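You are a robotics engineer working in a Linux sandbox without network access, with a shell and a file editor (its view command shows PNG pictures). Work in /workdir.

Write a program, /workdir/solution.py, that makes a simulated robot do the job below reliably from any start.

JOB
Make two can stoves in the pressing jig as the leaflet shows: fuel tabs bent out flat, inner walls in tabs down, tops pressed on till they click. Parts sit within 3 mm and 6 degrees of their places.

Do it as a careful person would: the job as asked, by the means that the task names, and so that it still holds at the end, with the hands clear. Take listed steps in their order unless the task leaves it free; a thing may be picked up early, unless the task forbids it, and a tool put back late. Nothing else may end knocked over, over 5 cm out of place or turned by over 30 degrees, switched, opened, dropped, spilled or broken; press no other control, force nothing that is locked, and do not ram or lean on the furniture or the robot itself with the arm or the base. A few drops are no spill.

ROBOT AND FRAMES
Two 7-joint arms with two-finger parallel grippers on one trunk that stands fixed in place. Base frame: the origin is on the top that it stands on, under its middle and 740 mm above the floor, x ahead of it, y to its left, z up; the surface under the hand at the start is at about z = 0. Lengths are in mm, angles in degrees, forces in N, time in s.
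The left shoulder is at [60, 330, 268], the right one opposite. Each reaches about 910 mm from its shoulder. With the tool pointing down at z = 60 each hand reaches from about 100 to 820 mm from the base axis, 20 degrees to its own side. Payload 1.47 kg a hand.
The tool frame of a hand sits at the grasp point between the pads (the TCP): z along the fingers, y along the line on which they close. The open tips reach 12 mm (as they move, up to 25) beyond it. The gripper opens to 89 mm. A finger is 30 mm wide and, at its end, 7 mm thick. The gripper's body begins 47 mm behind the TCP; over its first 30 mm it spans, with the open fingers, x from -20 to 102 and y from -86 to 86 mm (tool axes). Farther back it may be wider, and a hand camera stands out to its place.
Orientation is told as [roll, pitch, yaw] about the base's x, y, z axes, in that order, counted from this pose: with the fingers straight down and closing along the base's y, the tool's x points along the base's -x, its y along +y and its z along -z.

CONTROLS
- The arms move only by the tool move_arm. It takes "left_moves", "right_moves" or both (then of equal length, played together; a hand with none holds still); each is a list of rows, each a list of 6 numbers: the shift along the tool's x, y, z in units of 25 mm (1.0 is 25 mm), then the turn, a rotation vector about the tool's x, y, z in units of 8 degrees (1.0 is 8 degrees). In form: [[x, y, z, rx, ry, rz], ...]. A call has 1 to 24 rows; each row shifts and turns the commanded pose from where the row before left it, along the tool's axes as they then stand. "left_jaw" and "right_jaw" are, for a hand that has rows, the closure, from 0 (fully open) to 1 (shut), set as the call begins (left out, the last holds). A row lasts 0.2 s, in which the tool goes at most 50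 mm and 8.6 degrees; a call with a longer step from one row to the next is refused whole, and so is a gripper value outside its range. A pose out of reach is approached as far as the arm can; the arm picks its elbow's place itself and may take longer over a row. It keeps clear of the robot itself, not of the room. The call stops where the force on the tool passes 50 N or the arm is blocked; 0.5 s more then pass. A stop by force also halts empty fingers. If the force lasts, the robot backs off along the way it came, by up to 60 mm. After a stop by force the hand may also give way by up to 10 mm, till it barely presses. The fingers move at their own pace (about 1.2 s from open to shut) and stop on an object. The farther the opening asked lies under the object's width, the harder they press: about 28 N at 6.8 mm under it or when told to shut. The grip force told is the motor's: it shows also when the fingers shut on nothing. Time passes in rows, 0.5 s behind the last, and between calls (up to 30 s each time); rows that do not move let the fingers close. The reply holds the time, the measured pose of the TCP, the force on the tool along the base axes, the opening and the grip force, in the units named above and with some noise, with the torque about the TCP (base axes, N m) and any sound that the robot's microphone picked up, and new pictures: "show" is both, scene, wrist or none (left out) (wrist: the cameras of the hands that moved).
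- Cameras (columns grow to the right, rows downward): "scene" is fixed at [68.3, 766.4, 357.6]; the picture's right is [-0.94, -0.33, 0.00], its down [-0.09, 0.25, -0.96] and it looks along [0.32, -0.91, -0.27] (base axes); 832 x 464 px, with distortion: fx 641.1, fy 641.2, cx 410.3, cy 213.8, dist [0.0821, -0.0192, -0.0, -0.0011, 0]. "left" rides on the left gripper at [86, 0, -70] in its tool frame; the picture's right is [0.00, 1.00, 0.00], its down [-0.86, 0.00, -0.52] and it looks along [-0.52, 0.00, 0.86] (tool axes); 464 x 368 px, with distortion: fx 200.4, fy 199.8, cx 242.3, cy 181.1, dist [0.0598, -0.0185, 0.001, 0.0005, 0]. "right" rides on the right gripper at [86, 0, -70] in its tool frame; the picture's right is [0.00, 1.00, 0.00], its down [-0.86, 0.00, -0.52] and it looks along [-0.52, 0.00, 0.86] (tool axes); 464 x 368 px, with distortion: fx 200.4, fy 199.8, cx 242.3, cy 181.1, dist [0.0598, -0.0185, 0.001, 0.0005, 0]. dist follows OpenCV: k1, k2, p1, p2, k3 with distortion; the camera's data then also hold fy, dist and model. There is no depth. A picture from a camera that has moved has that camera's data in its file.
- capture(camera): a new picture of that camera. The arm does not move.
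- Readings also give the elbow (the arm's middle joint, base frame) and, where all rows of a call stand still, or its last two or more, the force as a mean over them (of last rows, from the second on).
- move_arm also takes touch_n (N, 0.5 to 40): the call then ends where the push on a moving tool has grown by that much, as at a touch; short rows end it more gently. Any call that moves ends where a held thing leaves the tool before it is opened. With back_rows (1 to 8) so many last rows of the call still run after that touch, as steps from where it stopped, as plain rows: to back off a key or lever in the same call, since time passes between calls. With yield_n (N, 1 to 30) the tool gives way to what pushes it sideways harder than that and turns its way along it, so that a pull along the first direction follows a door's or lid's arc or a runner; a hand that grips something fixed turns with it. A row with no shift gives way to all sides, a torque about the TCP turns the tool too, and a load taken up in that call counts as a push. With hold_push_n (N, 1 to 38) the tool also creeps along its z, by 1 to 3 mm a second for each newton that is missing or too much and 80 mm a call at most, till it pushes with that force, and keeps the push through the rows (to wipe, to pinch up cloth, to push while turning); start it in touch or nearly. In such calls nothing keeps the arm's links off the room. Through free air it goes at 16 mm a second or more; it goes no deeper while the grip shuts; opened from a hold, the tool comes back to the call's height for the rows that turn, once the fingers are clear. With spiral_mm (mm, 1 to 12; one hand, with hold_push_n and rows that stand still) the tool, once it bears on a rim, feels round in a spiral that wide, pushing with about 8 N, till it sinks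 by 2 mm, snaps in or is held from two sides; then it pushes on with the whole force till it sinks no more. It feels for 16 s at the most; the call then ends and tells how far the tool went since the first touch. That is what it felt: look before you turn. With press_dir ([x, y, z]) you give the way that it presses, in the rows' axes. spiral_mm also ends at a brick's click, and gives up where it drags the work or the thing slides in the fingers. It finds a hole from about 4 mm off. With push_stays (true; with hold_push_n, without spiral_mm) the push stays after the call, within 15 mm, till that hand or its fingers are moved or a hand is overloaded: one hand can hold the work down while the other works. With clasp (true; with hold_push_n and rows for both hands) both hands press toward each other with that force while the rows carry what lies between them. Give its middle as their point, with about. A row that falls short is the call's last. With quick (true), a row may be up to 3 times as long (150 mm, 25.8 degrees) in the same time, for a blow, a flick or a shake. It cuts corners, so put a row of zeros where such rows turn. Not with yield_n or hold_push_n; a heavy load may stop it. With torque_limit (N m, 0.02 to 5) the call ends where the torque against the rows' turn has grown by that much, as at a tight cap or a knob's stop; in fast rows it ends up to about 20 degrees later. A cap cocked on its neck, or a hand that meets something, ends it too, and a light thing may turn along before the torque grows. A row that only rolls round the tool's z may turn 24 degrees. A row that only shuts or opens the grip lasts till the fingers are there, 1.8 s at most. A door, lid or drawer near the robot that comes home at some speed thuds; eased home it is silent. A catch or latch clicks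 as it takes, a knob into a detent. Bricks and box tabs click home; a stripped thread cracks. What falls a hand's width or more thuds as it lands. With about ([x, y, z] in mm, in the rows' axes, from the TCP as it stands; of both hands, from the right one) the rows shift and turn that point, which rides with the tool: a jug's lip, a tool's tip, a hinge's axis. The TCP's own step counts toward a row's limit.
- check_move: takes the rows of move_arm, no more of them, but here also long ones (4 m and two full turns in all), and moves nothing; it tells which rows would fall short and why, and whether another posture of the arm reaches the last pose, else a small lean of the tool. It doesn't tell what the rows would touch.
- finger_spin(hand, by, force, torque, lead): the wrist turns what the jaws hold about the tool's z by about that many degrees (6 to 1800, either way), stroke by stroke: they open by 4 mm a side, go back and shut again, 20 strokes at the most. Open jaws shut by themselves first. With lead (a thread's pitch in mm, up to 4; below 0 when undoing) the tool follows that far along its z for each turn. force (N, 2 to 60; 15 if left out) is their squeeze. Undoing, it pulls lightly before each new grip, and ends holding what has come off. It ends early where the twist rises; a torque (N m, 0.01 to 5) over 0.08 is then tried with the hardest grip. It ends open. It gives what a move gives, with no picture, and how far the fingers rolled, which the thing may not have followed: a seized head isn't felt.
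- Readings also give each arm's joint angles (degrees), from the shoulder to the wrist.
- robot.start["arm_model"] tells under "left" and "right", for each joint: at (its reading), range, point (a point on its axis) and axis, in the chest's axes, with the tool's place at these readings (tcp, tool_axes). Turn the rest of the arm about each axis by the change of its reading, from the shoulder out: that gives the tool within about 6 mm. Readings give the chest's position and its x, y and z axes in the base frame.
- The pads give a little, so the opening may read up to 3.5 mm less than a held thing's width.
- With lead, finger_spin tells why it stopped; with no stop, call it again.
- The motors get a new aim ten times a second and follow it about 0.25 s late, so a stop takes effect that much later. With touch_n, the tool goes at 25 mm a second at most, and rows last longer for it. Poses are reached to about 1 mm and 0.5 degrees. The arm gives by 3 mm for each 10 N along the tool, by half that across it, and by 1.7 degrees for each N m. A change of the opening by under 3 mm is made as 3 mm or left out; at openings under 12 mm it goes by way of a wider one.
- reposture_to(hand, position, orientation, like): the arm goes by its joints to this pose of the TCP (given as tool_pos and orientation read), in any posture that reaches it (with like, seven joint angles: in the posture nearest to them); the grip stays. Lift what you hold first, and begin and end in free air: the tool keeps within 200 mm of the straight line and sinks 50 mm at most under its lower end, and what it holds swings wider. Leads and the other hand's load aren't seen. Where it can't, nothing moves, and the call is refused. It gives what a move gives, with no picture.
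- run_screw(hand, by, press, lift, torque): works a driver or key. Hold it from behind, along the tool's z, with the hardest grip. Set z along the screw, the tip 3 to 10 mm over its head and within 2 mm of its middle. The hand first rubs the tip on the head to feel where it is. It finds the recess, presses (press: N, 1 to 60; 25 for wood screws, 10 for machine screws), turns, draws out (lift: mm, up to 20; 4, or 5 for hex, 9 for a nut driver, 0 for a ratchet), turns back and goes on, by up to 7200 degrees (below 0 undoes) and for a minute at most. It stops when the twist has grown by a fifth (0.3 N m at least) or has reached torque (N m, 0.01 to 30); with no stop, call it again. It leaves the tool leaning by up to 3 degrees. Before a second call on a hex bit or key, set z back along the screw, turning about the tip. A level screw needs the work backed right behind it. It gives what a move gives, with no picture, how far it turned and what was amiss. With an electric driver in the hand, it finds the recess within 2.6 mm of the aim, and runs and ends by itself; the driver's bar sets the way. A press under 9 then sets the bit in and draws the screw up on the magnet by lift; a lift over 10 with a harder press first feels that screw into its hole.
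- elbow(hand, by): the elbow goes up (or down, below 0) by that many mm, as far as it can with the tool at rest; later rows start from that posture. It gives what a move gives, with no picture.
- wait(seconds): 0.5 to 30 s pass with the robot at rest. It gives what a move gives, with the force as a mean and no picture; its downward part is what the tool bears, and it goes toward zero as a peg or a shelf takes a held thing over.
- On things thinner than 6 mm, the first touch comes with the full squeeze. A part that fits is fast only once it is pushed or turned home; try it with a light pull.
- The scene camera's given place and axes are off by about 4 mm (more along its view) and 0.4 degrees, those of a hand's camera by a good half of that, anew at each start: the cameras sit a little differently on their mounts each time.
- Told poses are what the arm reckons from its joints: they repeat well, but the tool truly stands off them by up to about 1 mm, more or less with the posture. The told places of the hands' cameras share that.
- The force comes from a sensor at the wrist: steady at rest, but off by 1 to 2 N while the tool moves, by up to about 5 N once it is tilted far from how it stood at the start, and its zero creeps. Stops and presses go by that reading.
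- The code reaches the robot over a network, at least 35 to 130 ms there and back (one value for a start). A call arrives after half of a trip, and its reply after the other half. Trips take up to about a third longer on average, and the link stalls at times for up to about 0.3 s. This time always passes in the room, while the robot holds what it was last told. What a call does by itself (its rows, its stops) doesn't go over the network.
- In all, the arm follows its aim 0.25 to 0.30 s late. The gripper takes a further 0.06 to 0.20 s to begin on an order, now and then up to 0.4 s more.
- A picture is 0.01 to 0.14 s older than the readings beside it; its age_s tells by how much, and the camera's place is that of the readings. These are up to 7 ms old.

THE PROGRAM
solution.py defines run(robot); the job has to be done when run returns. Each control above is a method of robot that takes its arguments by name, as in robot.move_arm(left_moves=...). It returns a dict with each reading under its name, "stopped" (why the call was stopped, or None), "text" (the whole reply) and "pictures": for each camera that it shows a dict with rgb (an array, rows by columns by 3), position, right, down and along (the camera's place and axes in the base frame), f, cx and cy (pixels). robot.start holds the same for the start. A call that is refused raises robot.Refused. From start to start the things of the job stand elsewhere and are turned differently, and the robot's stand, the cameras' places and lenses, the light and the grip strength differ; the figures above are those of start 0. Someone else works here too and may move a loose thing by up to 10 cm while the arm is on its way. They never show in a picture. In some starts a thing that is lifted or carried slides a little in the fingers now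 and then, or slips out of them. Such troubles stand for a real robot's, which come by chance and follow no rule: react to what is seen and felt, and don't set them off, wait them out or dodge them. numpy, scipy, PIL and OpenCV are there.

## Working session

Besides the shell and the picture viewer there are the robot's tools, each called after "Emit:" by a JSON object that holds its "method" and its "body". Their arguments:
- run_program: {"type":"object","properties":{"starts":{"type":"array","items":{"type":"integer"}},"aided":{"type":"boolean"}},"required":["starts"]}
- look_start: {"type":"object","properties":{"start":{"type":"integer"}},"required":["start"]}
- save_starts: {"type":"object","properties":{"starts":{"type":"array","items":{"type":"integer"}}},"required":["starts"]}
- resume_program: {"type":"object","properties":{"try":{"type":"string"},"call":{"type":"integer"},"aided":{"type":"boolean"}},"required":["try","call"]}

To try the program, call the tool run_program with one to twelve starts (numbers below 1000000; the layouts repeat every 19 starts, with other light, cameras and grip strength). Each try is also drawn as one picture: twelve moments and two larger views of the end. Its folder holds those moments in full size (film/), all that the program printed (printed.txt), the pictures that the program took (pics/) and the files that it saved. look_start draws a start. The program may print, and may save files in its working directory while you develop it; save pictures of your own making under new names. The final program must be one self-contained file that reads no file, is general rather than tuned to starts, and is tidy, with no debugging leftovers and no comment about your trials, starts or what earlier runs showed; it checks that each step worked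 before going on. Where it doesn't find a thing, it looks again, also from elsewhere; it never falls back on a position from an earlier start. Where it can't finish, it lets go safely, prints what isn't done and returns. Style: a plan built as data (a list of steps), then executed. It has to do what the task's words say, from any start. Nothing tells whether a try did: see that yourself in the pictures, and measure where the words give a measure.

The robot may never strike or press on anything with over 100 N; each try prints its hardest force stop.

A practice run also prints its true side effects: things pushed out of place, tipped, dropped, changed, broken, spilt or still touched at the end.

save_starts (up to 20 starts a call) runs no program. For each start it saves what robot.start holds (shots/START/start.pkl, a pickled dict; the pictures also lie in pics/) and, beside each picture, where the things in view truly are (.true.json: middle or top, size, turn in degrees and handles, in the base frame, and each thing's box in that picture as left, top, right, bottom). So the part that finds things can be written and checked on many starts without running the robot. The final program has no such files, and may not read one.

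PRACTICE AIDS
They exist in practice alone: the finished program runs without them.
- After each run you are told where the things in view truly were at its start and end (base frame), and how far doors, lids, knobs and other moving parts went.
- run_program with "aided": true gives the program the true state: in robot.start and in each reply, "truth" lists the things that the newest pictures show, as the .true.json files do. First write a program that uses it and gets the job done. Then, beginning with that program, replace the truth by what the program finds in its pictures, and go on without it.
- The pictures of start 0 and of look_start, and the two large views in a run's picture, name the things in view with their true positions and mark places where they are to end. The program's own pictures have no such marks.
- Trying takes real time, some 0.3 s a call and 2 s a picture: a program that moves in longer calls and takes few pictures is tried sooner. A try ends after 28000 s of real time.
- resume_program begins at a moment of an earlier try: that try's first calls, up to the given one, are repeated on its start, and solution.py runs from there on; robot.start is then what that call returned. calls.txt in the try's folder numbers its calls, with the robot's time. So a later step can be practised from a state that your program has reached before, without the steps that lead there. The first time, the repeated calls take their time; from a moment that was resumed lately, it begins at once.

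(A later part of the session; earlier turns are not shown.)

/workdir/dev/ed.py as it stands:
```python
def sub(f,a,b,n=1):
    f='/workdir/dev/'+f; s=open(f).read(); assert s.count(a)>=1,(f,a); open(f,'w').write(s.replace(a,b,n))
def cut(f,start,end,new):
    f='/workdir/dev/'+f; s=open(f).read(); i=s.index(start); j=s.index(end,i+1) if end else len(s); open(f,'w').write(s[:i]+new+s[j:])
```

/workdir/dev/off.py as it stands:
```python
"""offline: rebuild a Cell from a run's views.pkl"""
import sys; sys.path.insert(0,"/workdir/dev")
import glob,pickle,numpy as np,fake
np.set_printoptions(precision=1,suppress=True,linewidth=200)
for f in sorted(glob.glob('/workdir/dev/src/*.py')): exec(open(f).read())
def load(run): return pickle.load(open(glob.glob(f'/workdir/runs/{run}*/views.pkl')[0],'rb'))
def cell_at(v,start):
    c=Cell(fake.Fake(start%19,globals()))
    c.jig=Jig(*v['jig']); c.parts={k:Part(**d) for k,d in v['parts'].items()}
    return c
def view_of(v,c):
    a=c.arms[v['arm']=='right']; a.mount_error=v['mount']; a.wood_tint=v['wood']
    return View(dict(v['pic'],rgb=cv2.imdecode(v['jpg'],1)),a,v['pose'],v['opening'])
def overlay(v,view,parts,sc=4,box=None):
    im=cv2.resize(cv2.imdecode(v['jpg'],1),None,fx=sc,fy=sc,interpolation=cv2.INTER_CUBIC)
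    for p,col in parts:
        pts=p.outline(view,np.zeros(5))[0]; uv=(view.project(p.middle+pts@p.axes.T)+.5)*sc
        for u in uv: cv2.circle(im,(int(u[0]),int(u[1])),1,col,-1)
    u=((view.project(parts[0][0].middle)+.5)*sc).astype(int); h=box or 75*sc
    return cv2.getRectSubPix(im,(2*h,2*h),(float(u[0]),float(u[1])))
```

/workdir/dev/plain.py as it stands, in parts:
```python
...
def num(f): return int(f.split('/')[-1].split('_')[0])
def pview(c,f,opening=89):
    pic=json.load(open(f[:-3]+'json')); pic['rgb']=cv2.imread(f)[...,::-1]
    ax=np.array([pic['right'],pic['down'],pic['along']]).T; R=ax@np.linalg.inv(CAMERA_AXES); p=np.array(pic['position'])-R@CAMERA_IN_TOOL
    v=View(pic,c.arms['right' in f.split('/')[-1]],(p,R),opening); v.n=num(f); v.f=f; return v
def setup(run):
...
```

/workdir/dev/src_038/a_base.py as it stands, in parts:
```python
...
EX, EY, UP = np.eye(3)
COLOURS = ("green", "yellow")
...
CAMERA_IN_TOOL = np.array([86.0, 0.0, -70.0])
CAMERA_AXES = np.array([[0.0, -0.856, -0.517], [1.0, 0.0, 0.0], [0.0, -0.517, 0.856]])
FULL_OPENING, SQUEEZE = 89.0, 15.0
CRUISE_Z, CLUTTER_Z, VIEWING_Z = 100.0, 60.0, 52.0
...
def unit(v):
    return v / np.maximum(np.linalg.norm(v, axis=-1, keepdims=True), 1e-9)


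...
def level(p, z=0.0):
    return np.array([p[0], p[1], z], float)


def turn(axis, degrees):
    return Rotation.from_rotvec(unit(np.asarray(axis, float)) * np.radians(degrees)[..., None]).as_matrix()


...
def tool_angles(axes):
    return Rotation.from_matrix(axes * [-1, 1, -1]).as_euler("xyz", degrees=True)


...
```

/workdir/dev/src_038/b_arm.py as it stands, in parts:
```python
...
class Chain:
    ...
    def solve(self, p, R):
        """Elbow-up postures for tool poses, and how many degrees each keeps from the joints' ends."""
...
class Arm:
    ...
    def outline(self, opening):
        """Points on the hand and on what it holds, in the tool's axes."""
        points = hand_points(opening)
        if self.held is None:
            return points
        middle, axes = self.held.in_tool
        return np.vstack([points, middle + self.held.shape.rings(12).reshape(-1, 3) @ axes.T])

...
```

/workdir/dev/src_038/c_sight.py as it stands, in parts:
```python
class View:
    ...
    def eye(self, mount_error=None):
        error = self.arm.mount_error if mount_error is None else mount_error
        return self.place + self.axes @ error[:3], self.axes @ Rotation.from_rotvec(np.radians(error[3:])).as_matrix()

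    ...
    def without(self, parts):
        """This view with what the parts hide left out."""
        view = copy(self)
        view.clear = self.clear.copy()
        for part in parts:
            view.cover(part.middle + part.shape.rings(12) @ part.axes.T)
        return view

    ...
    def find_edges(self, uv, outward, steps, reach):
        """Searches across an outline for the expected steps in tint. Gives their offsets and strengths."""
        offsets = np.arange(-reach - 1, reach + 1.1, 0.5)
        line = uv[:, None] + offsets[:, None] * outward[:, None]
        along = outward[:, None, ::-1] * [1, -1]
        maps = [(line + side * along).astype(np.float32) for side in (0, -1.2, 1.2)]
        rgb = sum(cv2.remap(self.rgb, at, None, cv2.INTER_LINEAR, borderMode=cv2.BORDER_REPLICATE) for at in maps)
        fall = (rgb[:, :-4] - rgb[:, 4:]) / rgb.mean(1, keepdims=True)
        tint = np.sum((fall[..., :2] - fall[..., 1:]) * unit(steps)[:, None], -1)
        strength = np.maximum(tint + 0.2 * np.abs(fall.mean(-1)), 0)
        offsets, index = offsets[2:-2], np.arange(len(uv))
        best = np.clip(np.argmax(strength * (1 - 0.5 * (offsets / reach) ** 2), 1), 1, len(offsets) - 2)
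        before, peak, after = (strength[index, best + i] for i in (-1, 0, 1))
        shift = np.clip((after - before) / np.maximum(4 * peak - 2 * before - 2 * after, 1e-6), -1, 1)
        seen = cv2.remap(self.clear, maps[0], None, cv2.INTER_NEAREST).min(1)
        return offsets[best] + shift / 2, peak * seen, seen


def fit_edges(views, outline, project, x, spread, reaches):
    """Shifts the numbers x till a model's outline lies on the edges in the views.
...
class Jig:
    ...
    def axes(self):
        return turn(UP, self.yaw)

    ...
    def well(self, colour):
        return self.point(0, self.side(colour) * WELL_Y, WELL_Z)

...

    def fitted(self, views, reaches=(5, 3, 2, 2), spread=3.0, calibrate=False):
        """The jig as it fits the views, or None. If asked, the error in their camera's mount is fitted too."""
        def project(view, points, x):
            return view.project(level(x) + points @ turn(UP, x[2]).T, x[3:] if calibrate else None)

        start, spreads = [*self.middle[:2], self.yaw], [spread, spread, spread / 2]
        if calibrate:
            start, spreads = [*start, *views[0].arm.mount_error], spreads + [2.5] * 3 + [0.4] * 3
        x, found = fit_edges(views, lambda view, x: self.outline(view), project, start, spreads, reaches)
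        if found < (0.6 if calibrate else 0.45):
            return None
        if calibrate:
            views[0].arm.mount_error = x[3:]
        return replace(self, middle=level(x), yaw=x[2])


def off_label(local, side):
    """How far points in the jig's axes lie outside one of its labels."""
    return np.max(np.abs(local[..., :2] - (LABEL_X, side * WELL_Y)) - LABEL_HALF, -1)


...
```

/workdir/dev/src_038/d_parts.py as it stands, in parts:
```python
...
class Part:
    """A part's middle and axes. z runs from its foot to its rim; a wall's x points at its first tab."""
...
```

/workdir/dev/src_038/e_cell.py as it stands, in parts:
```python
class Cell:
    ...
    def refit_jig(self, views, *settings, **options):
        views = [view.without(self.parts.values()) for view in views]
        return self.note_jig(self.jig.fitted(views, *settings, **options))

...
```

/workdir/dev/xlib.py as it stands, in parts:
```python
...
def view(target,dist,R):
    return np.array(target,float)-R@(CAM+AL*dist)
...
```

View /workdir/dev/m712.png

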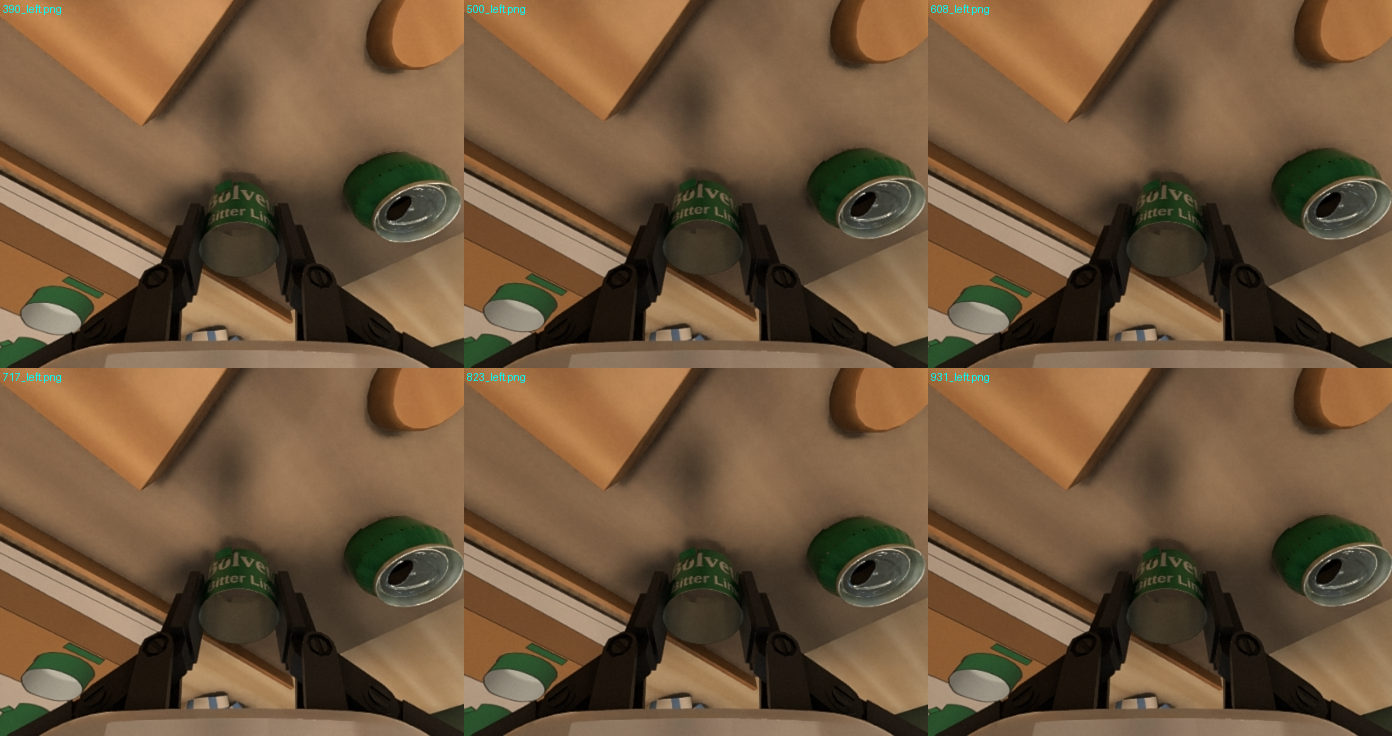

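```bash
cd /workdir/dev; cat > j712.py <<'EOF'
from plain import *
c,fs,sv=setup('040_start712'); F={num(f):f for f in fs}
print(c.jig,[a.mount_error for a in c.arms])
for col in COLOURS:
    c.parts[col,'bottom']=Part('bottom',col,level(c.jig.well(col),42.5),np.eye(3))
ims=[]
for n in (385,495,603):
    v=pview(c,F[n],42).without(c.parts.values())
    def project(view,points,x): return view.project(level(x)+points@turn(UP,x[2]).T)
    x,found=fit_edges([v],lambda view,x:c.jig.outline(view),project,[*c.jig.middle[:2],c.jig.yaw],[1.5,1.5,.75],(5,3,2,2))
    print(n,x,found)
    pts,tan,inner,steps=c.jig.outline(v); uv=project(v,pts,x)
    out=unit(project(v,pts+.3*unit(tan),x)-uv)[:,::-1]*[1,-1]; out*=np.sign(np.sum(out*(uv-project(v,inner,x)),1,keepdims=True))
    off,st,seen=v.find_edges(uv,out,steps,2)
    im=cv2.resize(cv2.imread(F[n]),None,fx=2,fy=2)
    for u,o,s,k in zip(uv,off,st,seen):
        if k: cv2.circle(im,tuple(((u+.5)*2).astype(int).tolist()),2,(0,255,0) if abs(o)<1 and s>.026 else (0,0,255) if s>.026 else (255,0,0),-1)
    ims.append(im)
cv2.imwrite('m712.png',np.hstack(ims[:2]))
EOF
python3 j712.py
```

```text
Jig(middle=array([335.3, -54.4,   0. ]), yaw=np.float64(-0.13235256555482422), green_side=1) [array([ 2.9, -0.4, -1.3,  0. , -0.6,  0.1]), array([-0.8,  0.6, -0.4,  0. ,  0.1, -0. ])]
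385 [337.4 -54.6  -0.2] 0.32075471698113206
495 [337.3 -54.8  -0.1] 0.3238095238095238
603 [337.3 -54.8  -0.2] 0.3173076923076923
```

View /workdir/dev/m712.png

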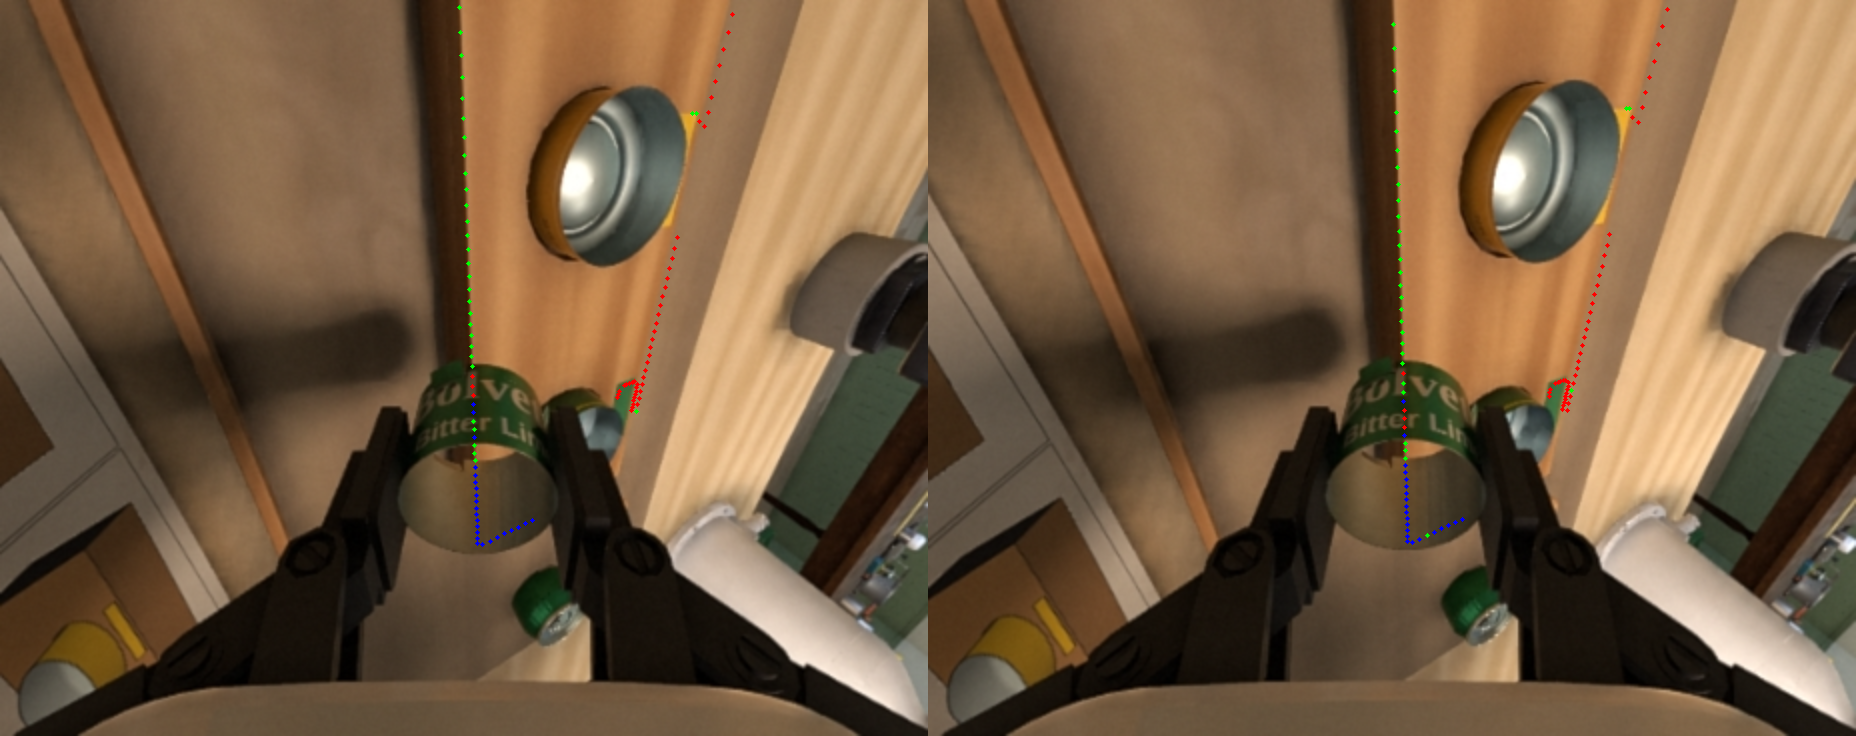

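```bash
cd /workdir/dev; cat > j712b.py <<'EOF'
from plain import *
np.set_printoptions(precision=2)
c,fs,sv=setup('040_start712'); F={num(f):f for f in fs}
def project(view,points,x): return view.project(level(x)+points@turn(UP,x[2]).T)
parts=[Part('bottom',col,level(c.jig.well(col),42.5),np.eye(3)) for col in COLOURS]
def report(n,x):
    v=pview(c,F[n],42); p,R=v.place-v.axes@np.linalg.inv(CAMERA_AXES)@CAMERA_IN_TOOL,v.axes@np.linalg.inv(CAMERA_AXES)
    w=Part('wall','green',p+R@[0,0,19.5],R); v=v.without(parts+[w])
    pts,tan,inner,steps=c.jig.outline(v); uv=project(v,pts,x)
    out=unit(project(v,pts+.3*unit(tan),x)-uv)[:,::-1]*[1,-1]; out*=np.sign(np.sum(out*(uv-project(v,inner,x)),1,keepdims=True))
    off,st,seen=v.find_edges(uv,out,steps,6)
    for name,m in (('x+55',pts[:,0]>54.9),('x-55',pts[:,0]<-54.9),('labels',(np.abs(pts[:,0])<54)&(np.abs(pts[:,1])<120))):
        m=m&(seen>0); print('  ',name,m.sum(),'offset px',np.percentile(off[m],[10,50,90]),'strength',np.median(st[m]).round(2))
    xx,found=fit_edges([v],lambda view,x:c.jig.outline(view),project,x,[1.5,1.5,.75],(5,3,2,2)); print('   fit',xx,round(found,2),'cam',v.place)
print('mount',c.arms[0].mount_error); report(385,np.array([335.,-55,0]))
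for grp in ((455,460,464,470),(563,568,572,578),(670,675,679,686)):
    pass
for k,nxt in (((433,439,444,448),None),((455,460,464,470),495),((563,568,572,578),603),((670,675,679,686),712),((779,784,788,793),818)):
    ok=c.refit_jig([pview(c,F[n]) for n in k],(12,8,5,3,2,2,2),10,calibrate=True)
    print(k,ok,c.jig.middle,round(c.jig.yaw,2),c.arms[0].mount_error)
    if nxt: report(nxt,np.array([335.,-55,0]))
c.arms[0].mount_error=np.zeros(6); print('zero mount'); report(385,np.array([335.,-55,0]))
im=cv2.imread(F[385]); cv2.imwrite('m712.png',cv2.resize(im[20:200,190:400],None,fx=5,fy=5,interpolation=cv2.INTER_NEAREST))
EOF
python3 j712b.py
```

```text
mount [ 2.88 -0.37 -1.26  0.03 -0.63  0.14]
   x+55 23 offset px [2.72 2.95 3.2 ] strength 0.13
   x-55 29 offset px [-4.54 -3.69 -2.49] strength 0.14
   labels 20 offset px [-3.22 -0.88  2.79] strength 0.38
   fit [337.44 -54.72  -0.21] 0.38 cam [ 456.2 -141.2  168.9]
(433, 439, 444, 448) True [334.17 -54.85   0.  ] 0.04 [ 2.88 -0.37 -1.26  0.03 -0.63  0.14]
(455, 460, 464, 470) True [335.3  -54.43   0.  ] -0.15 [ 3.83 -0.53 -1.29 -0.03 -0.85  0.18]
   x+55 22 offset px [2.05 2.16 2.34] strength 0.14
   x-55 28 offset px [-4.18 -3.58 -2.37] strength 0.14
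   labels 21 offset px [-3.23 -0.86  2.64] strength 0.39
   fit [336.82 -54.86  -0.2 ] 0.34 cam [ 456.7 -139.8  168.7]
(563, 568, 572, 578) True [335.4  -54.35   0.  ] -0.12 [ 4.07 -0.88 -1.28 -0.12 -0.95  0.2 ]
   x+55 22 offset px [2.04 2.23 2.35] strength 0.14
   x-55 28 offset px [-4.5  -4.   -2.84] strength 0.13
   labels 20 offset px [-3.57 -0.7   2.89] strength 0.38
   fit [336.89 -54.69  -0.28] 0.35 cam [ 456.4 -140.1  168.3]
(670, 675, 679, 686) True [335.5  -54.37   0.  ] -0.18 [ 4.2  -0.63 -0.98 -0.05 -1.    0.23]
   x+55 22 offset px [1.79 2.08 2.31] strength 0.14
   x-55 28 offset px [-4.43 -3.99 -2.93] strength 0.14
   labels 20 offset px [-3.61 -1.5   2.95] strength 0.36
   fit [336.85 -54.43  -0.31] 0.35 cam [ 456.6 -139.6  169.2]
(779, 784, 788, 793) True [335.34 -54.32   0.  ] -0.17 [ 4.59 -0.85 -1.24 -0.1  -1.06  0.24]
   x+55 22 offset px [1.22 1.56 1.81] strength 0.15
   x-55 28 offset px [-4.1  -3.78 -2.63] strength 0.14
   labels 21 offset px [-3.47 -1.4   2.71] strength 0.37
   fit [336.47 -54.61  -0.32] 0.33 cam [ 456.9 -140.   169.3]
zero mount
   x+55 22 offset px [4.08 5.   6.  ] strength 0.12
   x-55 29 offset px [-6.   -4.34 -2.67] strength 0.14
   labels 18 offset px [-3.48 -2.28  3.06] strength 0.37
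   fit [338.53 -55.21   0.28] 0.43 cam [ 456.2 -141.2  168.9]
```

```bash
cd /workdir/dev; cat > j712c.py <<'EOF'
from plain import *
np.set_printoptions(precision=2)
c,fs,sv=setup('040_start712'); F={num(f):f for f in fs}
parts=[Part('bottom',col,level(c.jig.well(col),42.5),np.eye(3)) for col in COLOURS]
def held(n):
    v=pview(c,F[n],42); R=v.axes@np.linalg.inv(CAMERA_AXES); p=v.place-R@CAMERA_IN_TOOL
    return v.without(parts+[Part('wall','green',p+R@[0,0,19.5],R)])
def project(view,points,x): return view.project(level(x)+points@turn(UP,x[2]).T,x[3:])
cal=[pview(c,F[n]).without(parts) for n in (455,460,464,470,563,568,572,578)]
sur=[pview(c,F[n]).without(parts) for n in (407,410,413,416,516,519,522,525)]
aim=[held(n) for n in (385,495,603)]
def go(name,views,spread=(5,5,5,1,1,1),jig=(10,10,5),x0=None):
    x,f=fit_edges(views,lambda v,x:c.jig.outline(v),project,x0 if x0 is not None else [335,-55,0,*c.arms[0].mount_error],[*jig,*spread],(8,5,5,3,3,2,2,2)); 
    each=[round(fit_edges([v],lambda v,x:c.jig.outline(v),project,x,[1e-3]*9,(2,))[1],2) for v in views]
    print(name,x,round(f,2),np.array(each)); return x
go('cal',cal); go('cal+survey',cal+sur); go('cal+aim',cal+aim); go('all',cal+sur+aim); go('aim',aim,jig=(.01,.01,.01))
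go('survey',sur,jig=(.01,.01,.01))
import json
for n in (385,455,407): print({k:v for k,v in json.load(open(F[n][:-3]+'json')).items()})
EOF
python3 j712c.py
```

```text
cal [335.31 -54.36  -0.14   4.13  -1.09  -1.34  -0.17  -0.95   0.18] 0.81 [0.93 0.58 0.86 0.98 0.9  0.54 0.93 1.  ]
cal+survey [335.35 -54.5   -0.62   1.58  -1.07  -1.63  -0.19  -0.2    0.67] 0.8 [0.95 0.51 0.9  0.99 0.94 0.48 0.92 1.   0.   0.   0.91 0.82 0.   0.   0.68 0.94]
cal+aim [335.33 -54.41  -3.02   2.29  -0.91  -1.54  -0.16  -0.38   3.01] 0.81 [0.95 0.57 0.86 1.   0.92 0.49 0.93 1.   0.69 0.68 0.68]
all [335.34 -54.49  -0.63   1.62  -0.94  -1.72  -0.17  -0.2    0.68] 0.72 [0.95 0.49 0.87 0.99 0.95 0.44 0.94 1.   0.   0.   0.91 0.85 0.   0.   0.68 0.94 0.14 0.14 0.12]
aim [335.   -55.    -0.     3.41   0.45  -2.69   0.21  -0.05   0.26] 1.0 [1.   0.97 0.97]
survey [335.   -55.    -0.     4.18  -0.61  -0.96  -0.12  -0.24   0.03] 0.97 [0.   0.   1.   0.97 0.   0.   1.   0.94]
{'position': [456.2, -141.2, 168.9], 'right': [-0.8808, 0.006, 0.4733], 'down': [0.2499, 0.855, 0.4544], 'along': [-0.4019, 0.5186, -0.7547], 'f': 200.4, 'cx': 242.3, 'cy': 181.1, 'fy': 199.8, 'dist': [0.0598, -0.0185, 0.001, 0.0005, 0], 'model': 'radial', 'age_s': 0.087}
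{'position': [356.1, -36.2, 221.4], 'right': [-0.6421, 0.7667, 0.002], 'down': [0.7575, 0.6348, -0.1526], 'along': [-0.1183, -0.0965, -0.9883], 'f': 200.4, 'cx': 242.3, 'cy': 181.1, 'fy': 199.8, 'dist': [0.0598, -0.0185, 0.001, 0.0005, 0], 'model': 'radial', 'age_s': 0.094}
{'position': [380.7, 325.4, 340.5], 'right': [-1.0, 0.0004, 0.0004], 'down': [0.0005, 0.961, 0.2767], 'along': [-0.0003, 0.2767, -0.961], 'f': 200.4, 'cx': 242.3, 'cy': 181.1, 'fy': 199.8, 'dist': [0.0598, -0.0185, 0.001, 0.0005, 0], 'model': 'radial', 'age_s': 0.111}
```

```bash
cd /workdir/dev; cat >> j712c.py <<'EOF'
print('----')
x0=np.array([335,-55,0,3.8,-.2,-1.5,0,-.15,.1])
print([round(fit_edges([v],lambda v,x:c.jig.outline(v),project,x0,[1e-3]*9,(2,))[1],2) for v in cal])
def go2(name,views,reaches,spread=(2.5,2.5,2.5,.4,.4,.4)):
    x,f=fit_edges(views,lambda v,x:c.jig.outline(v),project,x0,[10,10,5,*spread],reaches)
    print(name,x,round(f,2),np.array([round(fit_edges([v],lambda v,x:c.jig.outline(v),project,x,[1e-3]*9,(2,))[1],2) for v in views])); return x
go2('cal from good',cal,(3,2,2,2)); go2('all from good',cal+sur+aim,(3,2,2,2))
for v in cal[:4]:
    x,f=fit_edges([v],lambda v,x:c.jig.outline(v),project,x0,[10,10,5,.01,.01,2,.001,.001,.001],(5,3,2,2)); print(v.n,x,round(f,2),v.place,v.axes[:,2])
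ims=[]
for v in cal[:4]:
    im=cv2.resize(cv2.imread(v.f),None,fx=1.6,fy=1.6); pts=c.jig.outline(v)[0]
    for u in project(v,pts,x0): cv2.circle(im,tuple(((u+.5)*1.6).astype(int).tolist()),1,(255,255,0),-1)
    ims.append(im[:500])
cv2.imwrite('m712.png',np.vstack([np.hstack(ims[:2]),np.hstack(ims[2:])]))
EOF
python3 j712c.py | sed -n '/----/,$p'; sed -n '404,426p' /workdir/runs/040_start712/calls.txt
```

```text
----
[np.float64(0.4), np.float64(0.06), np.float64(0.21), np.float64(0.31), np.float64(0.41), np.float64(0.05), np.float64(0.22), np.float64(0.34)]
cal from good [335.33 -54.4   -0.17   3.71  -0.81  -1.32  -0.1   -0.84   0.2 ] 0.81 [0.94 0.58 0.86 0.99 0.91 0.52 0.94 1.  ]
all from good [335.35 -54.51  -0.62   1.56  -0.76  -1.66  -0.12  -0.18   0.66] 0.73 [0.95 0.47 0.89 0.98 0.95 0.42 0.93 1.   0.   0.   0.91 0.83 0.   0.   0.68 0.94 0.14 0.12 0.12]
455 [333.7  -52.3   -0.02   3.8   -0.2   -1.83   0.    -0.15   0.1 ] 0.94 [356.1 -36.2 221.4] [-0.12 -0.1  -0.99]
460 [332.72 -57.48  -0.41   3.8   -0.2   -1.27  -0.    -0.15   0.1 ] 0.89 [307.  -44.4 221.3] [ 0.15 -0.05 -0.99]
464 [338.   -55.65  -0.25   3.8   -0.2   -0.24  -0.    -0.15   0.1 ] 0.92 [329.1 -83.  221.2] [ 0.03  0.15 -0.99]
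470 [333.23 -53.92  -0.11   3.8   -0.2   -1.64   0.    -0.15   0.1 ] 0.96 [329.8 -26.2 221.4] [ 0.02 -0.15 -0.99]
404 593.0 s move_arm
405 598.3 s reposture_to
406 600.5 s move_arm
407 602.4 s reposture_to
408 603.6 s move_arm
409 603.7 s capture
410 604.5 s move_arm
411 607.9 s reposture_to
412 611.0 s reposture_to
413 612.2 s move_arm
414 612.3 s capture
415 613.1 s move_arm
416 615.3 s reposture_to
417 616.5 s move_arm
418 616.6 s capture
419 617.4 s move_arm
420 619.7 s reposture_to
421 621.9 s reposture_to
422 625.1 s reposture_to
423 626.3 s move_arm
424 626.4 s capture
425 628.0 s move_arm
426 630.0 s reposture_to
```

View /workdir/dev/m712.png

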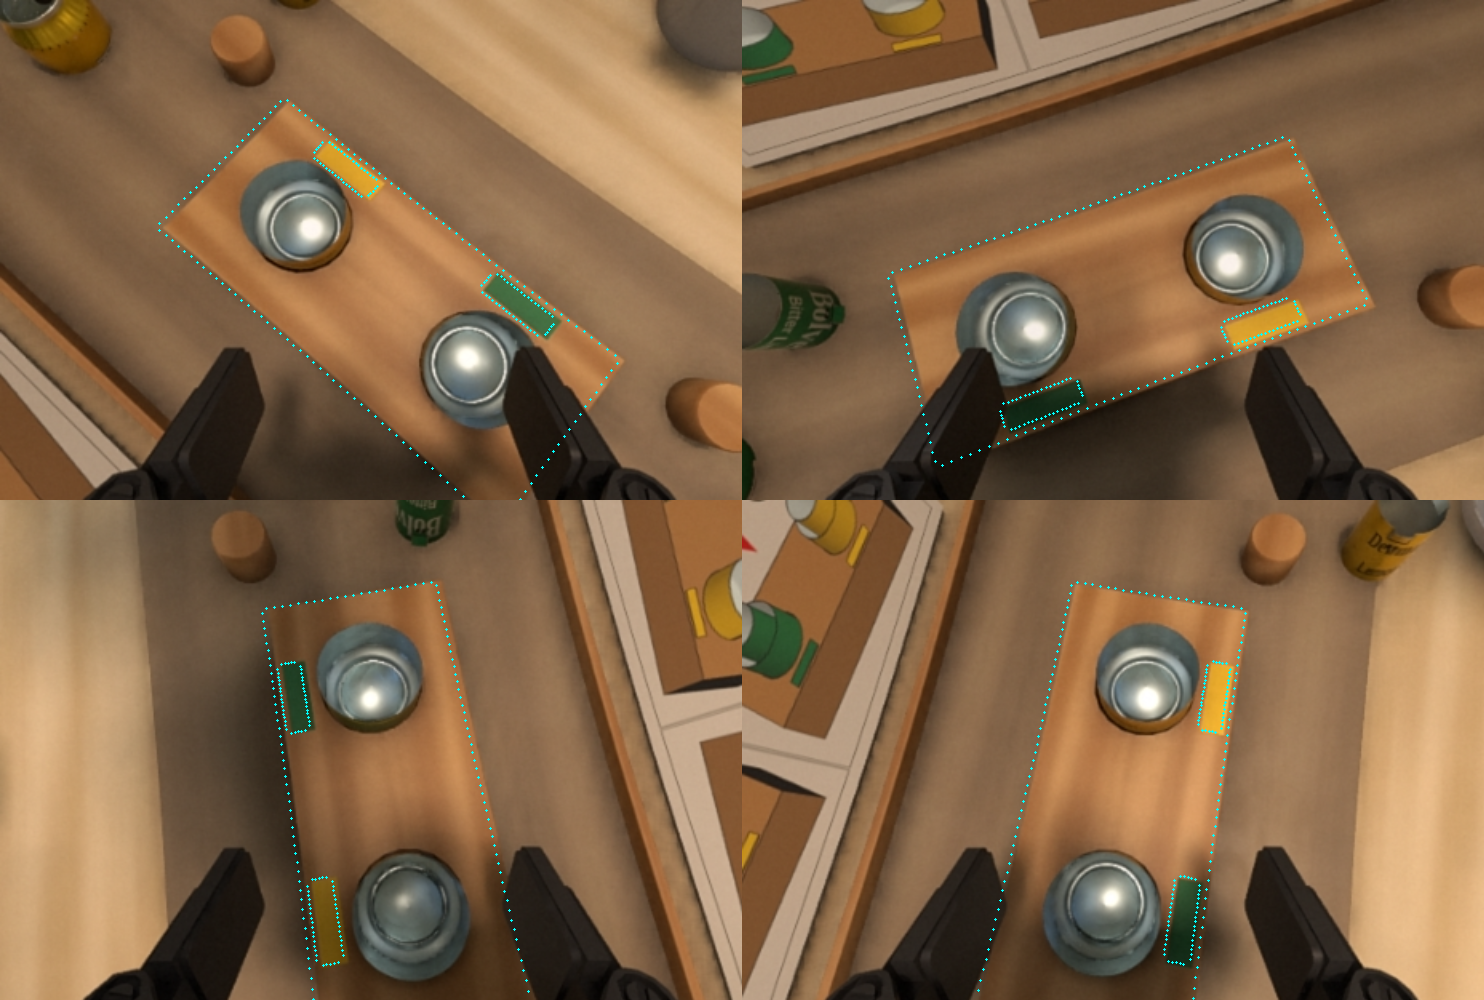

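```bash
cd /workdir/dev; for s in 700 705 712 713; do r=$(ls -d ../runs/0[34][90]_start$s); python3 -c "
import json;d=json.load(open('$r/pics/000_left.json'));print($s,d['f'],d['fy'],d['cx'],d['cy'],d['dist'])"; done
cat > j712d.py <<'EOF'
from plain import *
np.set_printoptions(precision=2)
c,fs,sv=setup('040_start712'); F={num(f):f for f in fs}
parts=[Part('bottom',col,level(c.jig.well(col),42.5),np.eye(3)) for col in COLOURS]
def held(n):
    v=pview(c,F[n],42); R=v.axes@np.linalg.inv(CAMERA_AXES); p=v.place-R@CAMERA_IN_TOOL
    return v.without(parts+[Part('wall','green',p+R@[0,0,19.5],R)])
cal=[pview(c,F[n]).without(parts) for n in (455,460,464,470)]
sur=[pview(c,F[n]).without(parts) for n in (413,416,522,525)]
aim=[held(n) for n in (385,)]+[held(390)]
def proj(view,points,x):
    uv=view.project(level(x,x[13])+points@turn(UP,x[2]).T,x[3:9]); d=(uv-view.centre)/view.focal
    return view.centre+x[10:12]+d*view.focal*(1+x[9]/100+x[12]/100*np.sum(d*d,-1,keepdims=True))
def go(name,views,sp):
    x0=np.r_[335,-54.5,0,2,-.5,-1.3,0,-.3,.1,0,0,0,0,0]
    x,f=fit_edges(views,lambda v,x:c.jig.outline(v),proj,x0,[10,10,.3,2.5,2.5,2.5,.4,.4,.4,*sp],(8,8,6,6,5,5,4,3,3,2,2,2))
    print(name,x,round(f,2),np.array([round(fit_edges([v],lambda v,x:c.jig.outline(v),proj,x,[1e-3]*14,(2,))[1],2) for v in views]))
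V=cal+sur+aim*3
go('none',V,[1e-3]*5); go('focal',V,[2,1e-3,1e-3,1e-3,1e-3]); go('centre',V,[1e-3,4,4,1e-3,1e-3]); go('z',V,[1e-3]*4+[3]); go('all',V,[2,4,4,2,3])
EOF
python3 j712d.py; python3 - <<'EOF'
import sys; sys.path.insert(0,'/workdir/dev')
import os; os.chdir('/workdir/dev')
from plain import *
c,fs,sv=setup('040_start712'); F={num(f):f for f in fs}
for n in (385,455,460,464,470,413):
    v=pview(c,F[n]); R=v.axes@np.linalg.inv(CAMERA_AXES); p=v.place-R@CAMERA_IN_TOOL
    print(n,p,tool_angles(R),c.arms[0].chain.solve(p,R))
EOF
```

```text
700 200.4 199.8 242.3 181.1 [0.0598, -0.0185, 0.001, 0.0005, 0]
705 200.4 199.8 242.3 181.1 [0.0598, -0.0185, 0.001, 0.0005, 0]
712 200.4 199.8 242.3 181.1 [0.0598, -0.0185, 0.001, 0.0005, 0]
713 200.4 199.8 242.3 181.1 [0.0598, -0.0185, 0.001, 0.0005, 0]
none [335.5  -55.56  -0.29   0.56   1.19  -0.77   0.27   0.19   0.27  -0.    -0.     0.     0.    -0.  ] 0.7 [0.74 0.3  0.95 0.73 0.96 0.96 0.99 0.94 0.13 1.   0.13 1.   0.13 1.  ]
focal [335.5  -55.52  -0.27   0.44   1.05  -0.28   0.24   0.22   0.26  -0.26  -0.     0.     0.    -0.  ] 0.71 [0.73 0.31 0.95 0.73 0.95 0.96 0.99 0.95 0.13 1.   0.13 1.   0.13 1.  ]
centre [335.36 -55.65  -0.32   0.48   1.31  -1.13   0.02  -0.01   0.32  -0.    -0.91   1.19  -0.    -0.  ] 0.71 [0.73 0.32 0.95 0.72 0.98 0.97 0.99 0.94 0.13 1.   0.13 1.   0.13 1.  ]
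z [335.42 -54.44  -0.49   1.47  -0.09   2.59   0.02  -0.1    0.54   0.     0.     0.    -0.    -4.03] 0.86 [0.94 0.66 0.91 0.98 0.91 0.98 0.99 0.94 0.89 1.   0.89 1.   0.89 1.  ]
all [335.41 -54.66  -0.51   1.4   -0.13   2.12  -0.07  -0.22   0.55   0.38  -0.52   0.45  -0.48  -4.14] 0.87 [0.93 0.79 0.92 1.   0.9  0.98 0.99 0.94 0.89 1.   0.89 1.   0.89 1.  ]
385 [423.6 -55.1 107.1] [28.2  0.1 89.6] (array([[ 39.1,  36.3,   0. ,  86.1,  17.5,  80.7, -57.7]]), array([81.7]))
455 [372.1 -22.5 112.5] [ 0.1 39.9 40. ] (array([[  32.5,   18.6,    0. ,  117.6,   42.3,   65.2, -133.2]]), array([41.8]))
460 [287.5 -37.  112.4] [ -0.1  40.  159.8] (array([[ 63.9,  -3.9,   0. , 149.5, -83.4,  26.7, 118.9]]), array([31.5]))
464 [ 325.4 -104.   112.4] [   0.    39.8 -100. ] (array([[ 68.2,  42.7,   0. ,  77. , -19.8,  95.2, 152.6]]), array([22.4]))
470 [325.7  -5.4 112.5] [  0.3  39.9 100.2] (array([[  50.9,   -5.3,    0. ,  151. ,   95.2,   18.3, -118.5]]), array([30.]))
413 [400.7 160.2 249.6] [-0.1 15.  90. ] (array([[ 19. , -22.1,   0. , 137.2,  16.3,  60.8, -78.5]]), array([43.8]))
```

```bash
cd /workdir/dev; cp ../solution.py solution_040.py; cp -r src src_040; cat ed.py; cat hooks.py | head -70; ls -d ../runs/*/views.pkl | wc -l; ls -d ../runs/*/views.pkl | tail -40 | cut -d/ -f3 | tr '\n' ' '
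```

```text
def sub(f,a,b,n=1):
    f='/workdir/dev/'+f; s=open(f).read(); assert s.count(a)>=1,(f,a); open(f,'w').write(s.replace(a,b,n))
def cut(f,start,end,new):
    f='/workdir/dev/'+f; s=open(f).read(); i=s.index(start); j=s.index(end,i+1) if end else len(s); open(f,'w').write(s[:i]+new+s[j:])
# ---- dev hooks ----
import pickle, time, sys, traceback
np.set_printoptions(precision=1, suppress=True, linewidth=200)
T0=time.time(); LOG=open('log.txt','w',buffering=1); DEV={'truth':{},'views':[],'n':0,'step':'','cell':None,'fresh':set()}
def L(*a): print(f"[{DEV['n']}]",*a,file=LOG)
def bearing(v): return float(np.degrees(np.arctan2(v[1], v[0])))
NAME={'bottom':'can bottom','top':'can top','wall':'inner wall'}
def tru(part): return DEV['truth'].get(f'{part.colour} {NAME[part.kind]}')
def tabs(part): return [t['now'] for n,t in sorted(DEV['truth'].items()) if part.colour in n and 'tab' in n] if part.kind=='wall' else ''
def cmp(part):
    t=tru(part)
    s=f"{part} at {part.middle} tilt {angle_between(part.axis,UP):.1f}"
    if not t: return s
    s+=f" | err {part.middle-t['centre']} true tilt {t['tilt']}"+('' if t['name'] in DEV['fresh'] else ' STALE')
    if part.kind=='wall' and abs(part.axis[2])>.8: s+=f" az err {(bearing(part.axes[:,0])-t['yaw']+98.6*np.sign(part.axis[2])+60)%120-60:.0f} tabs {tabs(part)}"
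    return s
def wrap(owner,name):
    def deco(f):
        if owner is None: old=globals()[name]; globals()[name]=lambda *a,**k:f(old,*a,**k)
        else: old=getattr(owner,name); setattr(owner,name,lambda *a,**k:f(old,*a,**k))
    return deco
class Spy:
    def __init__(s,r): s.r=r; s.start=r.start; s.Refused=r.Refused
    def __getattr__(s,name):
        def f(**kw):
            try: rep=getattr(s.r,name)(**kw)
            except s.Refused as e: L('REFUSED',name,kw.get('hand'),np.array(kw.get('position',0)),np.array(kw.get('like',0)),e); raise
            DEV['n']+=1
            if rep.get('truth'):
                DEV['fresh']={t['name'] for t in rep['truth']}
                held=[f'{a.held.colour} {NAME[a.held.kind]}' for a in DEV['cell'].arms if a.held] if DEV['cell'] else []
                for t in rep['truth']:
                    o=DEV['truth'].get(t['name']); t['n']=DEV['n']; t['held']=t['name'] in held
                    if o and 'centre' in t and 'tab' not in t['name'] and not t['held'] and not o['held'] and np.linalg.norm(np.subtract(t['centre'],o['centre']))>5: L('MOVED',t['name'],'since',o['n'],o['centre'],t['centre'],'tilt',t.get('tilt'))
                    DEV['truth'][t['name']]=t
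            if rep.get('stopped'): L('STOP',name,rep['stopped'][:75],[(rep[h+'_tool_pos'],rep[h+'_orientation'],rep[h+'_contact_force']) for h in('left','right') if h+'_moves' in kw or kw.get('hand')==h])
            if rep.get('heard'): L('HEARD',rep['heard'])
            return rep
        return f
@wrap(View,'__init__')
def _(old,s,pic,arm,pose,opening):
    old(s,pic,arm,pose,opening); c=arm.cell; s.n=DEV['n']
    DEV['views'].append({'n':DEV['n'],'jpg':cv2.imencode('.png',pic['rgb'])[1],'pic':{k:v for k,v in pic.items() if k!='rgb'},'arm':arm.name,'pose':pose,'opening':opening,'step':DEV['step'],'truth':dict(DEV['truth']),'fresh':DEV['fresh'],
      'mount':arm.mount_error,'wood':arm.wood_tint,'jig':c.jig and (c.jig.middle,c.jig.yaw,c.jig.green_side),'held':arm.held and str(arm.held),'parts':{k:dict(vars(p),failed_grips=()) for k,p in c.parts.items()}})
@wrap(Cell,'__init__')
def _(old,s,r): old(s,r); DEV['cell']=s
@wrap(Jig,'fitted')
def _(old,s,views,*a,**k):
    r=old(s,views,*a,**k); t=DEV['truth'].get('pressing jig'); j=r or s
    L('jig',bool(r),len(views),views[0].arm.name,'shift',(j.middle-s.middle)[:2],'err',t and (j.middle-t['centre'])[:2],f'yaw {j.yaw:.2f}',views[0].arm.mount_error if k.get('calibrate') else DEV['cell'].creep); return r
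@wrap(Part,'refit')
def _(old,s,views,*a,**k):
    r=old(s,views,*a,**k)
    if not(a and a[0]==(3,2,2)): L(f'  refit {len(views)} found {r:.2f}',cmp(s))
    return r
@wrap(Cell,'recognise')
def _(old,s,place): r=old(s,place); L('recognise',place,r and cmp(r)); return r
@wrap(Cell,'measure')
def _(old,s,p):
    r=old(s,p); L('measure',bool(r),cmp(p)); return r
@wrap(Cell,'look_again')
def _(old,s): L('LOOKAGAIN'); return old(s)
@wrap(Cell,'survey')
def _(old,s): L('SURVEY'); return old(s)
@wrap(Arm,'take_hold')
def _(old,s,p,w): old(s,p,w); tru(p) and tru(p).update(held=True); L('hold',s.name,str(p),s.opening(),'rpy',tool_angles(s.aim[1]),p.in_tool[0],s.reading('joint angles'))
@wrap(Arm,'nudge')
def _(old,s,sh):
    at,f=old(s,sh); L('   nudge',sh,'at',at,'F',f,'M',(s.reading('moment')*1000).round(),s.held and s.held.middle); return at,f
@wrap(None,'check_hold')
76
033_start1 033_start10 033_start12 033_start13 033_start16 033_start17 033_start3 033_start4 033_start5 033_start6 033_start8 034_start1 034_start11 034_start2 034_start4 034_start6 034_start7 034_start8 034_start9 035_start0 035_start10 035_start13 035_start3 035_start31 035_start33 035_start34 035_start37 035_start4 035_start5 035_start7 035_start8 038_start1 038_start11 038_start113 038_start12 038_start14 038_start15 038_start2 038_start6 038_start9 
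```

```bash
cd /workdir/dev; python3 - <<'EOF'
from ed import *
cut('src/c_sight.py','    def fitted(self, views','def off_label','''    def fitted(self, views, reaches=(5, 3, 2, 2), spread=3.0, calibrate=False):
        """The jig as it fits the views, or None.

        Where it does not fit as the camera is reckoned to stand, the camera gets some play. Calibrating keeps that.
        """
        def project(view, points, x):
            return view.project(level(x) + points @ turn(UP, x[2]).T, view.arm.mount_error + x[3:])

        for play in (1.0,) if calibrate else (0.001, 0.6):
            spreads = [spread, spread, spread / 2, *play * MOUNT_SPREAD]
            x, found = fit_edges(views, lambda view, x: self.outline(view), project,
                                 [*self.middle[:2], self.yaw, *np.zeros(6)], spreads, reaches)
            if found >= (0.45 if play < 0.1 else 0.6):
                if calibrate:
                    views[0].arm.mount_error = views[0].arm.mount_error + x[3:]
                return replace(self, middle=level(x), yaw=x[2])
        return None


''')
sub('src/a_base.py','FULL_OPENING, SQUEEZE','MOUNT_SPREAD = np.array([2.5, 2.5, 2.5, 0.4, 0.4, 0.4])\nFULL_OPENING, SQUEEZE')
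EOF
cat > jtest.py <<'EOF'
from plain import *
import sys,time
from multiprocessing import Pool
np.set_printoptions(precision=2)
def fit(j,v,play,reaches=(5,3,2,2),spread=1.5):
    def project(view,points,x): return view.project(level(x)+points@turn(UP,x[2]).T,view.arm.mount_error+x[3:])
    return fit_edges([v],lambda view,x:j.outline(view),project,[*j.middle[:2],j.yaw,*np.zeros(6)],[spread,spread,spread/2,*play*MOUNT_SPREAD],reaches)
if __name__=='__main__':
    c,fs,sv=setup('040_start712'); F={num(f):f for f in fs}
    parts=[Part('bottom',col,level(c.jig.well(col),42.5),np.eye(3)) for col in COLOURS]
    cals={385:None,495:(455,460,464,470),603:(563,568,572,578),712:(670,675,679,686),818:(779,784,788,793),926:(884,890,894,900)}
    for n,k in cals.items():
        if k: assert c.refit_jig([pview(c,F[i]).without(parts) for i in k],(12,8,5,3,2,2,2),10,calibrate=True)
        v=pview(c,F[n],42); R=v.axes@np.linalg.inv(CAMERA_AXES); p=v.place-R@CAMERA_IN_TOOL
        v=v.without(parts+[Part('wall','green',p+R@[0,0,19.5],R)])
        print(n,c.jig.middle[:2],c.jig.fitted([v],spread=1.5))
        for play in (.001,.4,.6,1):
            for reaches in ((5,3,2,2),(8,5,3,2,2)):
                x,f=fit(c.jig,v,play,reaches); print('    ',play,reaches,x,round(f,2))
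EOF
python3 jtest.py | cut -c1-130 | head -40
```

```text
385 [335.34 -54.42] Jig(middle=array([335.58, -54.3 ,   0.  ]), yaw=np.float64(-0.2662851524800118), green_side=1)
     0.001 (5, 3, 2, 2) [337.49 -54.59  -0.25   0.     0.    -0.    -0.     0.     0.  ] 0.4
     0.001 (8, 5, 3, 2, 2) [337.5  -54.61  -0.26   0.     0.    -0.    -0.     0.     0.  ] 0.4
     0.4 (5, 3, 2, 2) [336.16 -54.61  -0.36   1.05   0.68  -0.97  -0.05   0.17   0.04] 0.93
     0.4 (8, 5, 3, 2, 2) [336.14 -54.61  -0.36   1.05   0.69  -0.99  -0.05   0.17   0.04] 0.94
     0.6 (5, 3, 2, 2) [335.58 -54.3   -0.27   1.27   0.86  -1.65  -0.01   0.23   0.09] 1.0
     0.6 (8, 5, 3, 2, 2) [335.58 -54.3   -0.27   1.27   0.86  -1.66  -0.01   0.23   0.09] 1.0
     1 (5, 3, 2, 2) [335.38 -54.31  -0.22   1.29   0.87  -2.02   0.04   0.26   0.12] 1.0
     1 (8, 5, 3, 2, 2) [335.37 -54.3   -0.22   1.29   0.87  -2.05   0.04   0.26   0.13] 1.0
495 [335.29 -54.43] Jig(middle=array([335.26, -54.37,   0.  ]), yaw=np.float64(-0.34399951638407894), green_side=1)
     0.001 (5, 3, 2, 2) [336.95 -54.71  -0.29   0.     0.    -0.    -0.     0.     0.  ] 0.34
     0.001 (8, 5, 3, 2, 2) [336.95 -54.73  -0.28   0.     0.    -0.    -0.     0.     0.  ] 0.34
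     0.4 (5, 3, 2, 2) [335.9  -54.74  -0.51   0.94   0.73  -0.95  -0.06   0.16   0.03] 0.83
     0.4 (8, 5, 3, 2, 2) [335.9  -54.73  -0.51   0.94   0.73  -0.95  -0.06   0.16   0.03] 0.85
     0.6 (5, 3, 2, 2) [335.26 -54.37  -0.34   1.09   1.05  -1.85  -0.03   0.24   0.1 ] 0.97
     0.6 (8, 5, 3, 2, 2) [335.26 -54.37  -0.34   1.09   1.04  -1.84  -0.03   0.24   0.1 ] 0.97
     1 (5, 3, 2, 2) [335.17 -54.32  -0.3    0.98   1.06  -2.35   0.02   0.28   0.13] 1.0
     1 (8, 5, 3, 2, 2) [335.17 -54.33  -0.31   0.98   1.07  -2.33   0.02   0.28   0.13] 0.99
603 [335.39 -54.33] Jig(middle=array([335.26, -54.17,   0.  ]), yaw=np.float64(-0.44088547136693146), green_side=1)
     0.001 (5, 3, 2, 2) [336.95 -54.7   -0.31   0.     0.     0.    -0.     0.     0.  ] 0.34
     0.001 (8, 5, 3, 2, 2) [336.96 -54.52  -0.32   0.     0.    -0.    -0.     0.    -0.  ] 0.35
     0.4 (5, 3, 2, 2) [335.9  -54.64  -0.6    0.97   0.81  -1.07  -0.07   0.17   0.03] 0.8
     0.4 (8, 5, 3, 2, 2) [335.9  -54.64  -0.61   0.98   0.81  -1.08  -0.07   0.18   0.03] 0.86
     0.6 (5, 3, 2, 2) [335.26 -54.17  -0.44   1.15   1.12  -2.15  -0.03   0.27   0.1 ] 1.0
     0.6 (8, 5, 3, 2, 2) [335.27 -54.18  -0.44   1.15   1.11  -2.13  -0.03   0.27   0.1 ] 0.99
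     1 (5, 3, 2, 2) [335.19 -54.16  -0.37   0.97   1.14  -2.8    0.02   0.32   0.12] 0.97
     1 (8, 5, 3, 2, 2) [335.19 -54.16  -0.36   0.97   1.15  -2.81   0.02   0.32   0.12] 0.97
712 [335.49 -54.37] Jig(middle=array([335.37, -54.2 ,   0.  ]), yaw=np.float64(-0.544981577385496), green_side=1)
     0.001 (5, 3, 2, 2) [336.94 -54.28  -0.37   0.    -0.    -0.     0.     0.    -0.  ] 0.35
     0.001 (8, 5, 3, 2, 2) [336.93 -54.45  -0.36   0.     0.    -0.    -0.     0.    -0.  ] 0.34
     0.4 (5, 3, 2, 2) [335.96 -54.43  -0.67   0.94   0.71  -1.12  -0.06   0.17   0.03] 0.76
     0.4 (8, 5, 3, 2, 2) [335.96 -54.43  -0.67   0.94   0.71  -1.12  -0.06   0.17   0.03] 0.76
     0.6 (5, 3, 2, 2) [335.37 -54.2   -0.54   1.09   1.04  -2.05  -0.03   0.27   0.09] 0.96
     0.6 (8, 5, 3, 2, 2) [335.37 -54.2   -0.55   1.09   1.04  -2.05  -0.03   0.27   0.09] 0.94
     1 (5, 3, 2, 2) [335.25 -54.12  -0.43   0.9    1.01  -2.99   0.04   0.33   0.12] 1.0
     1 (8, 5, 3, 2, 2) [335.25 -54.12  -0.43   0.9    1.02  -3.     0.04   0.33   0.12] 1.0
818 [335.33 -54.32] Jig(middle=array([335.08, -54.28,   0.  ]), yaw=np.float64(-0.5799807083481039), green_side=1)
     0.001 (5, 3, 2, 2) [336.54 -54.5   -0.38   0.     0.    -0.    -0.     0.    -0.  ] 0.33
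     0.001 (8, 5, 3, 2, 2) [336.54 -54.57  -0.38   0.     0.    -0.    -0.     0.    -0.  ] 0.33
     0.4 (5, 3, 2, 2) [335.65 -54.63  -0.74   0.91   0.85  -1.14  -0.07   0.18   0.03] 0.82
```

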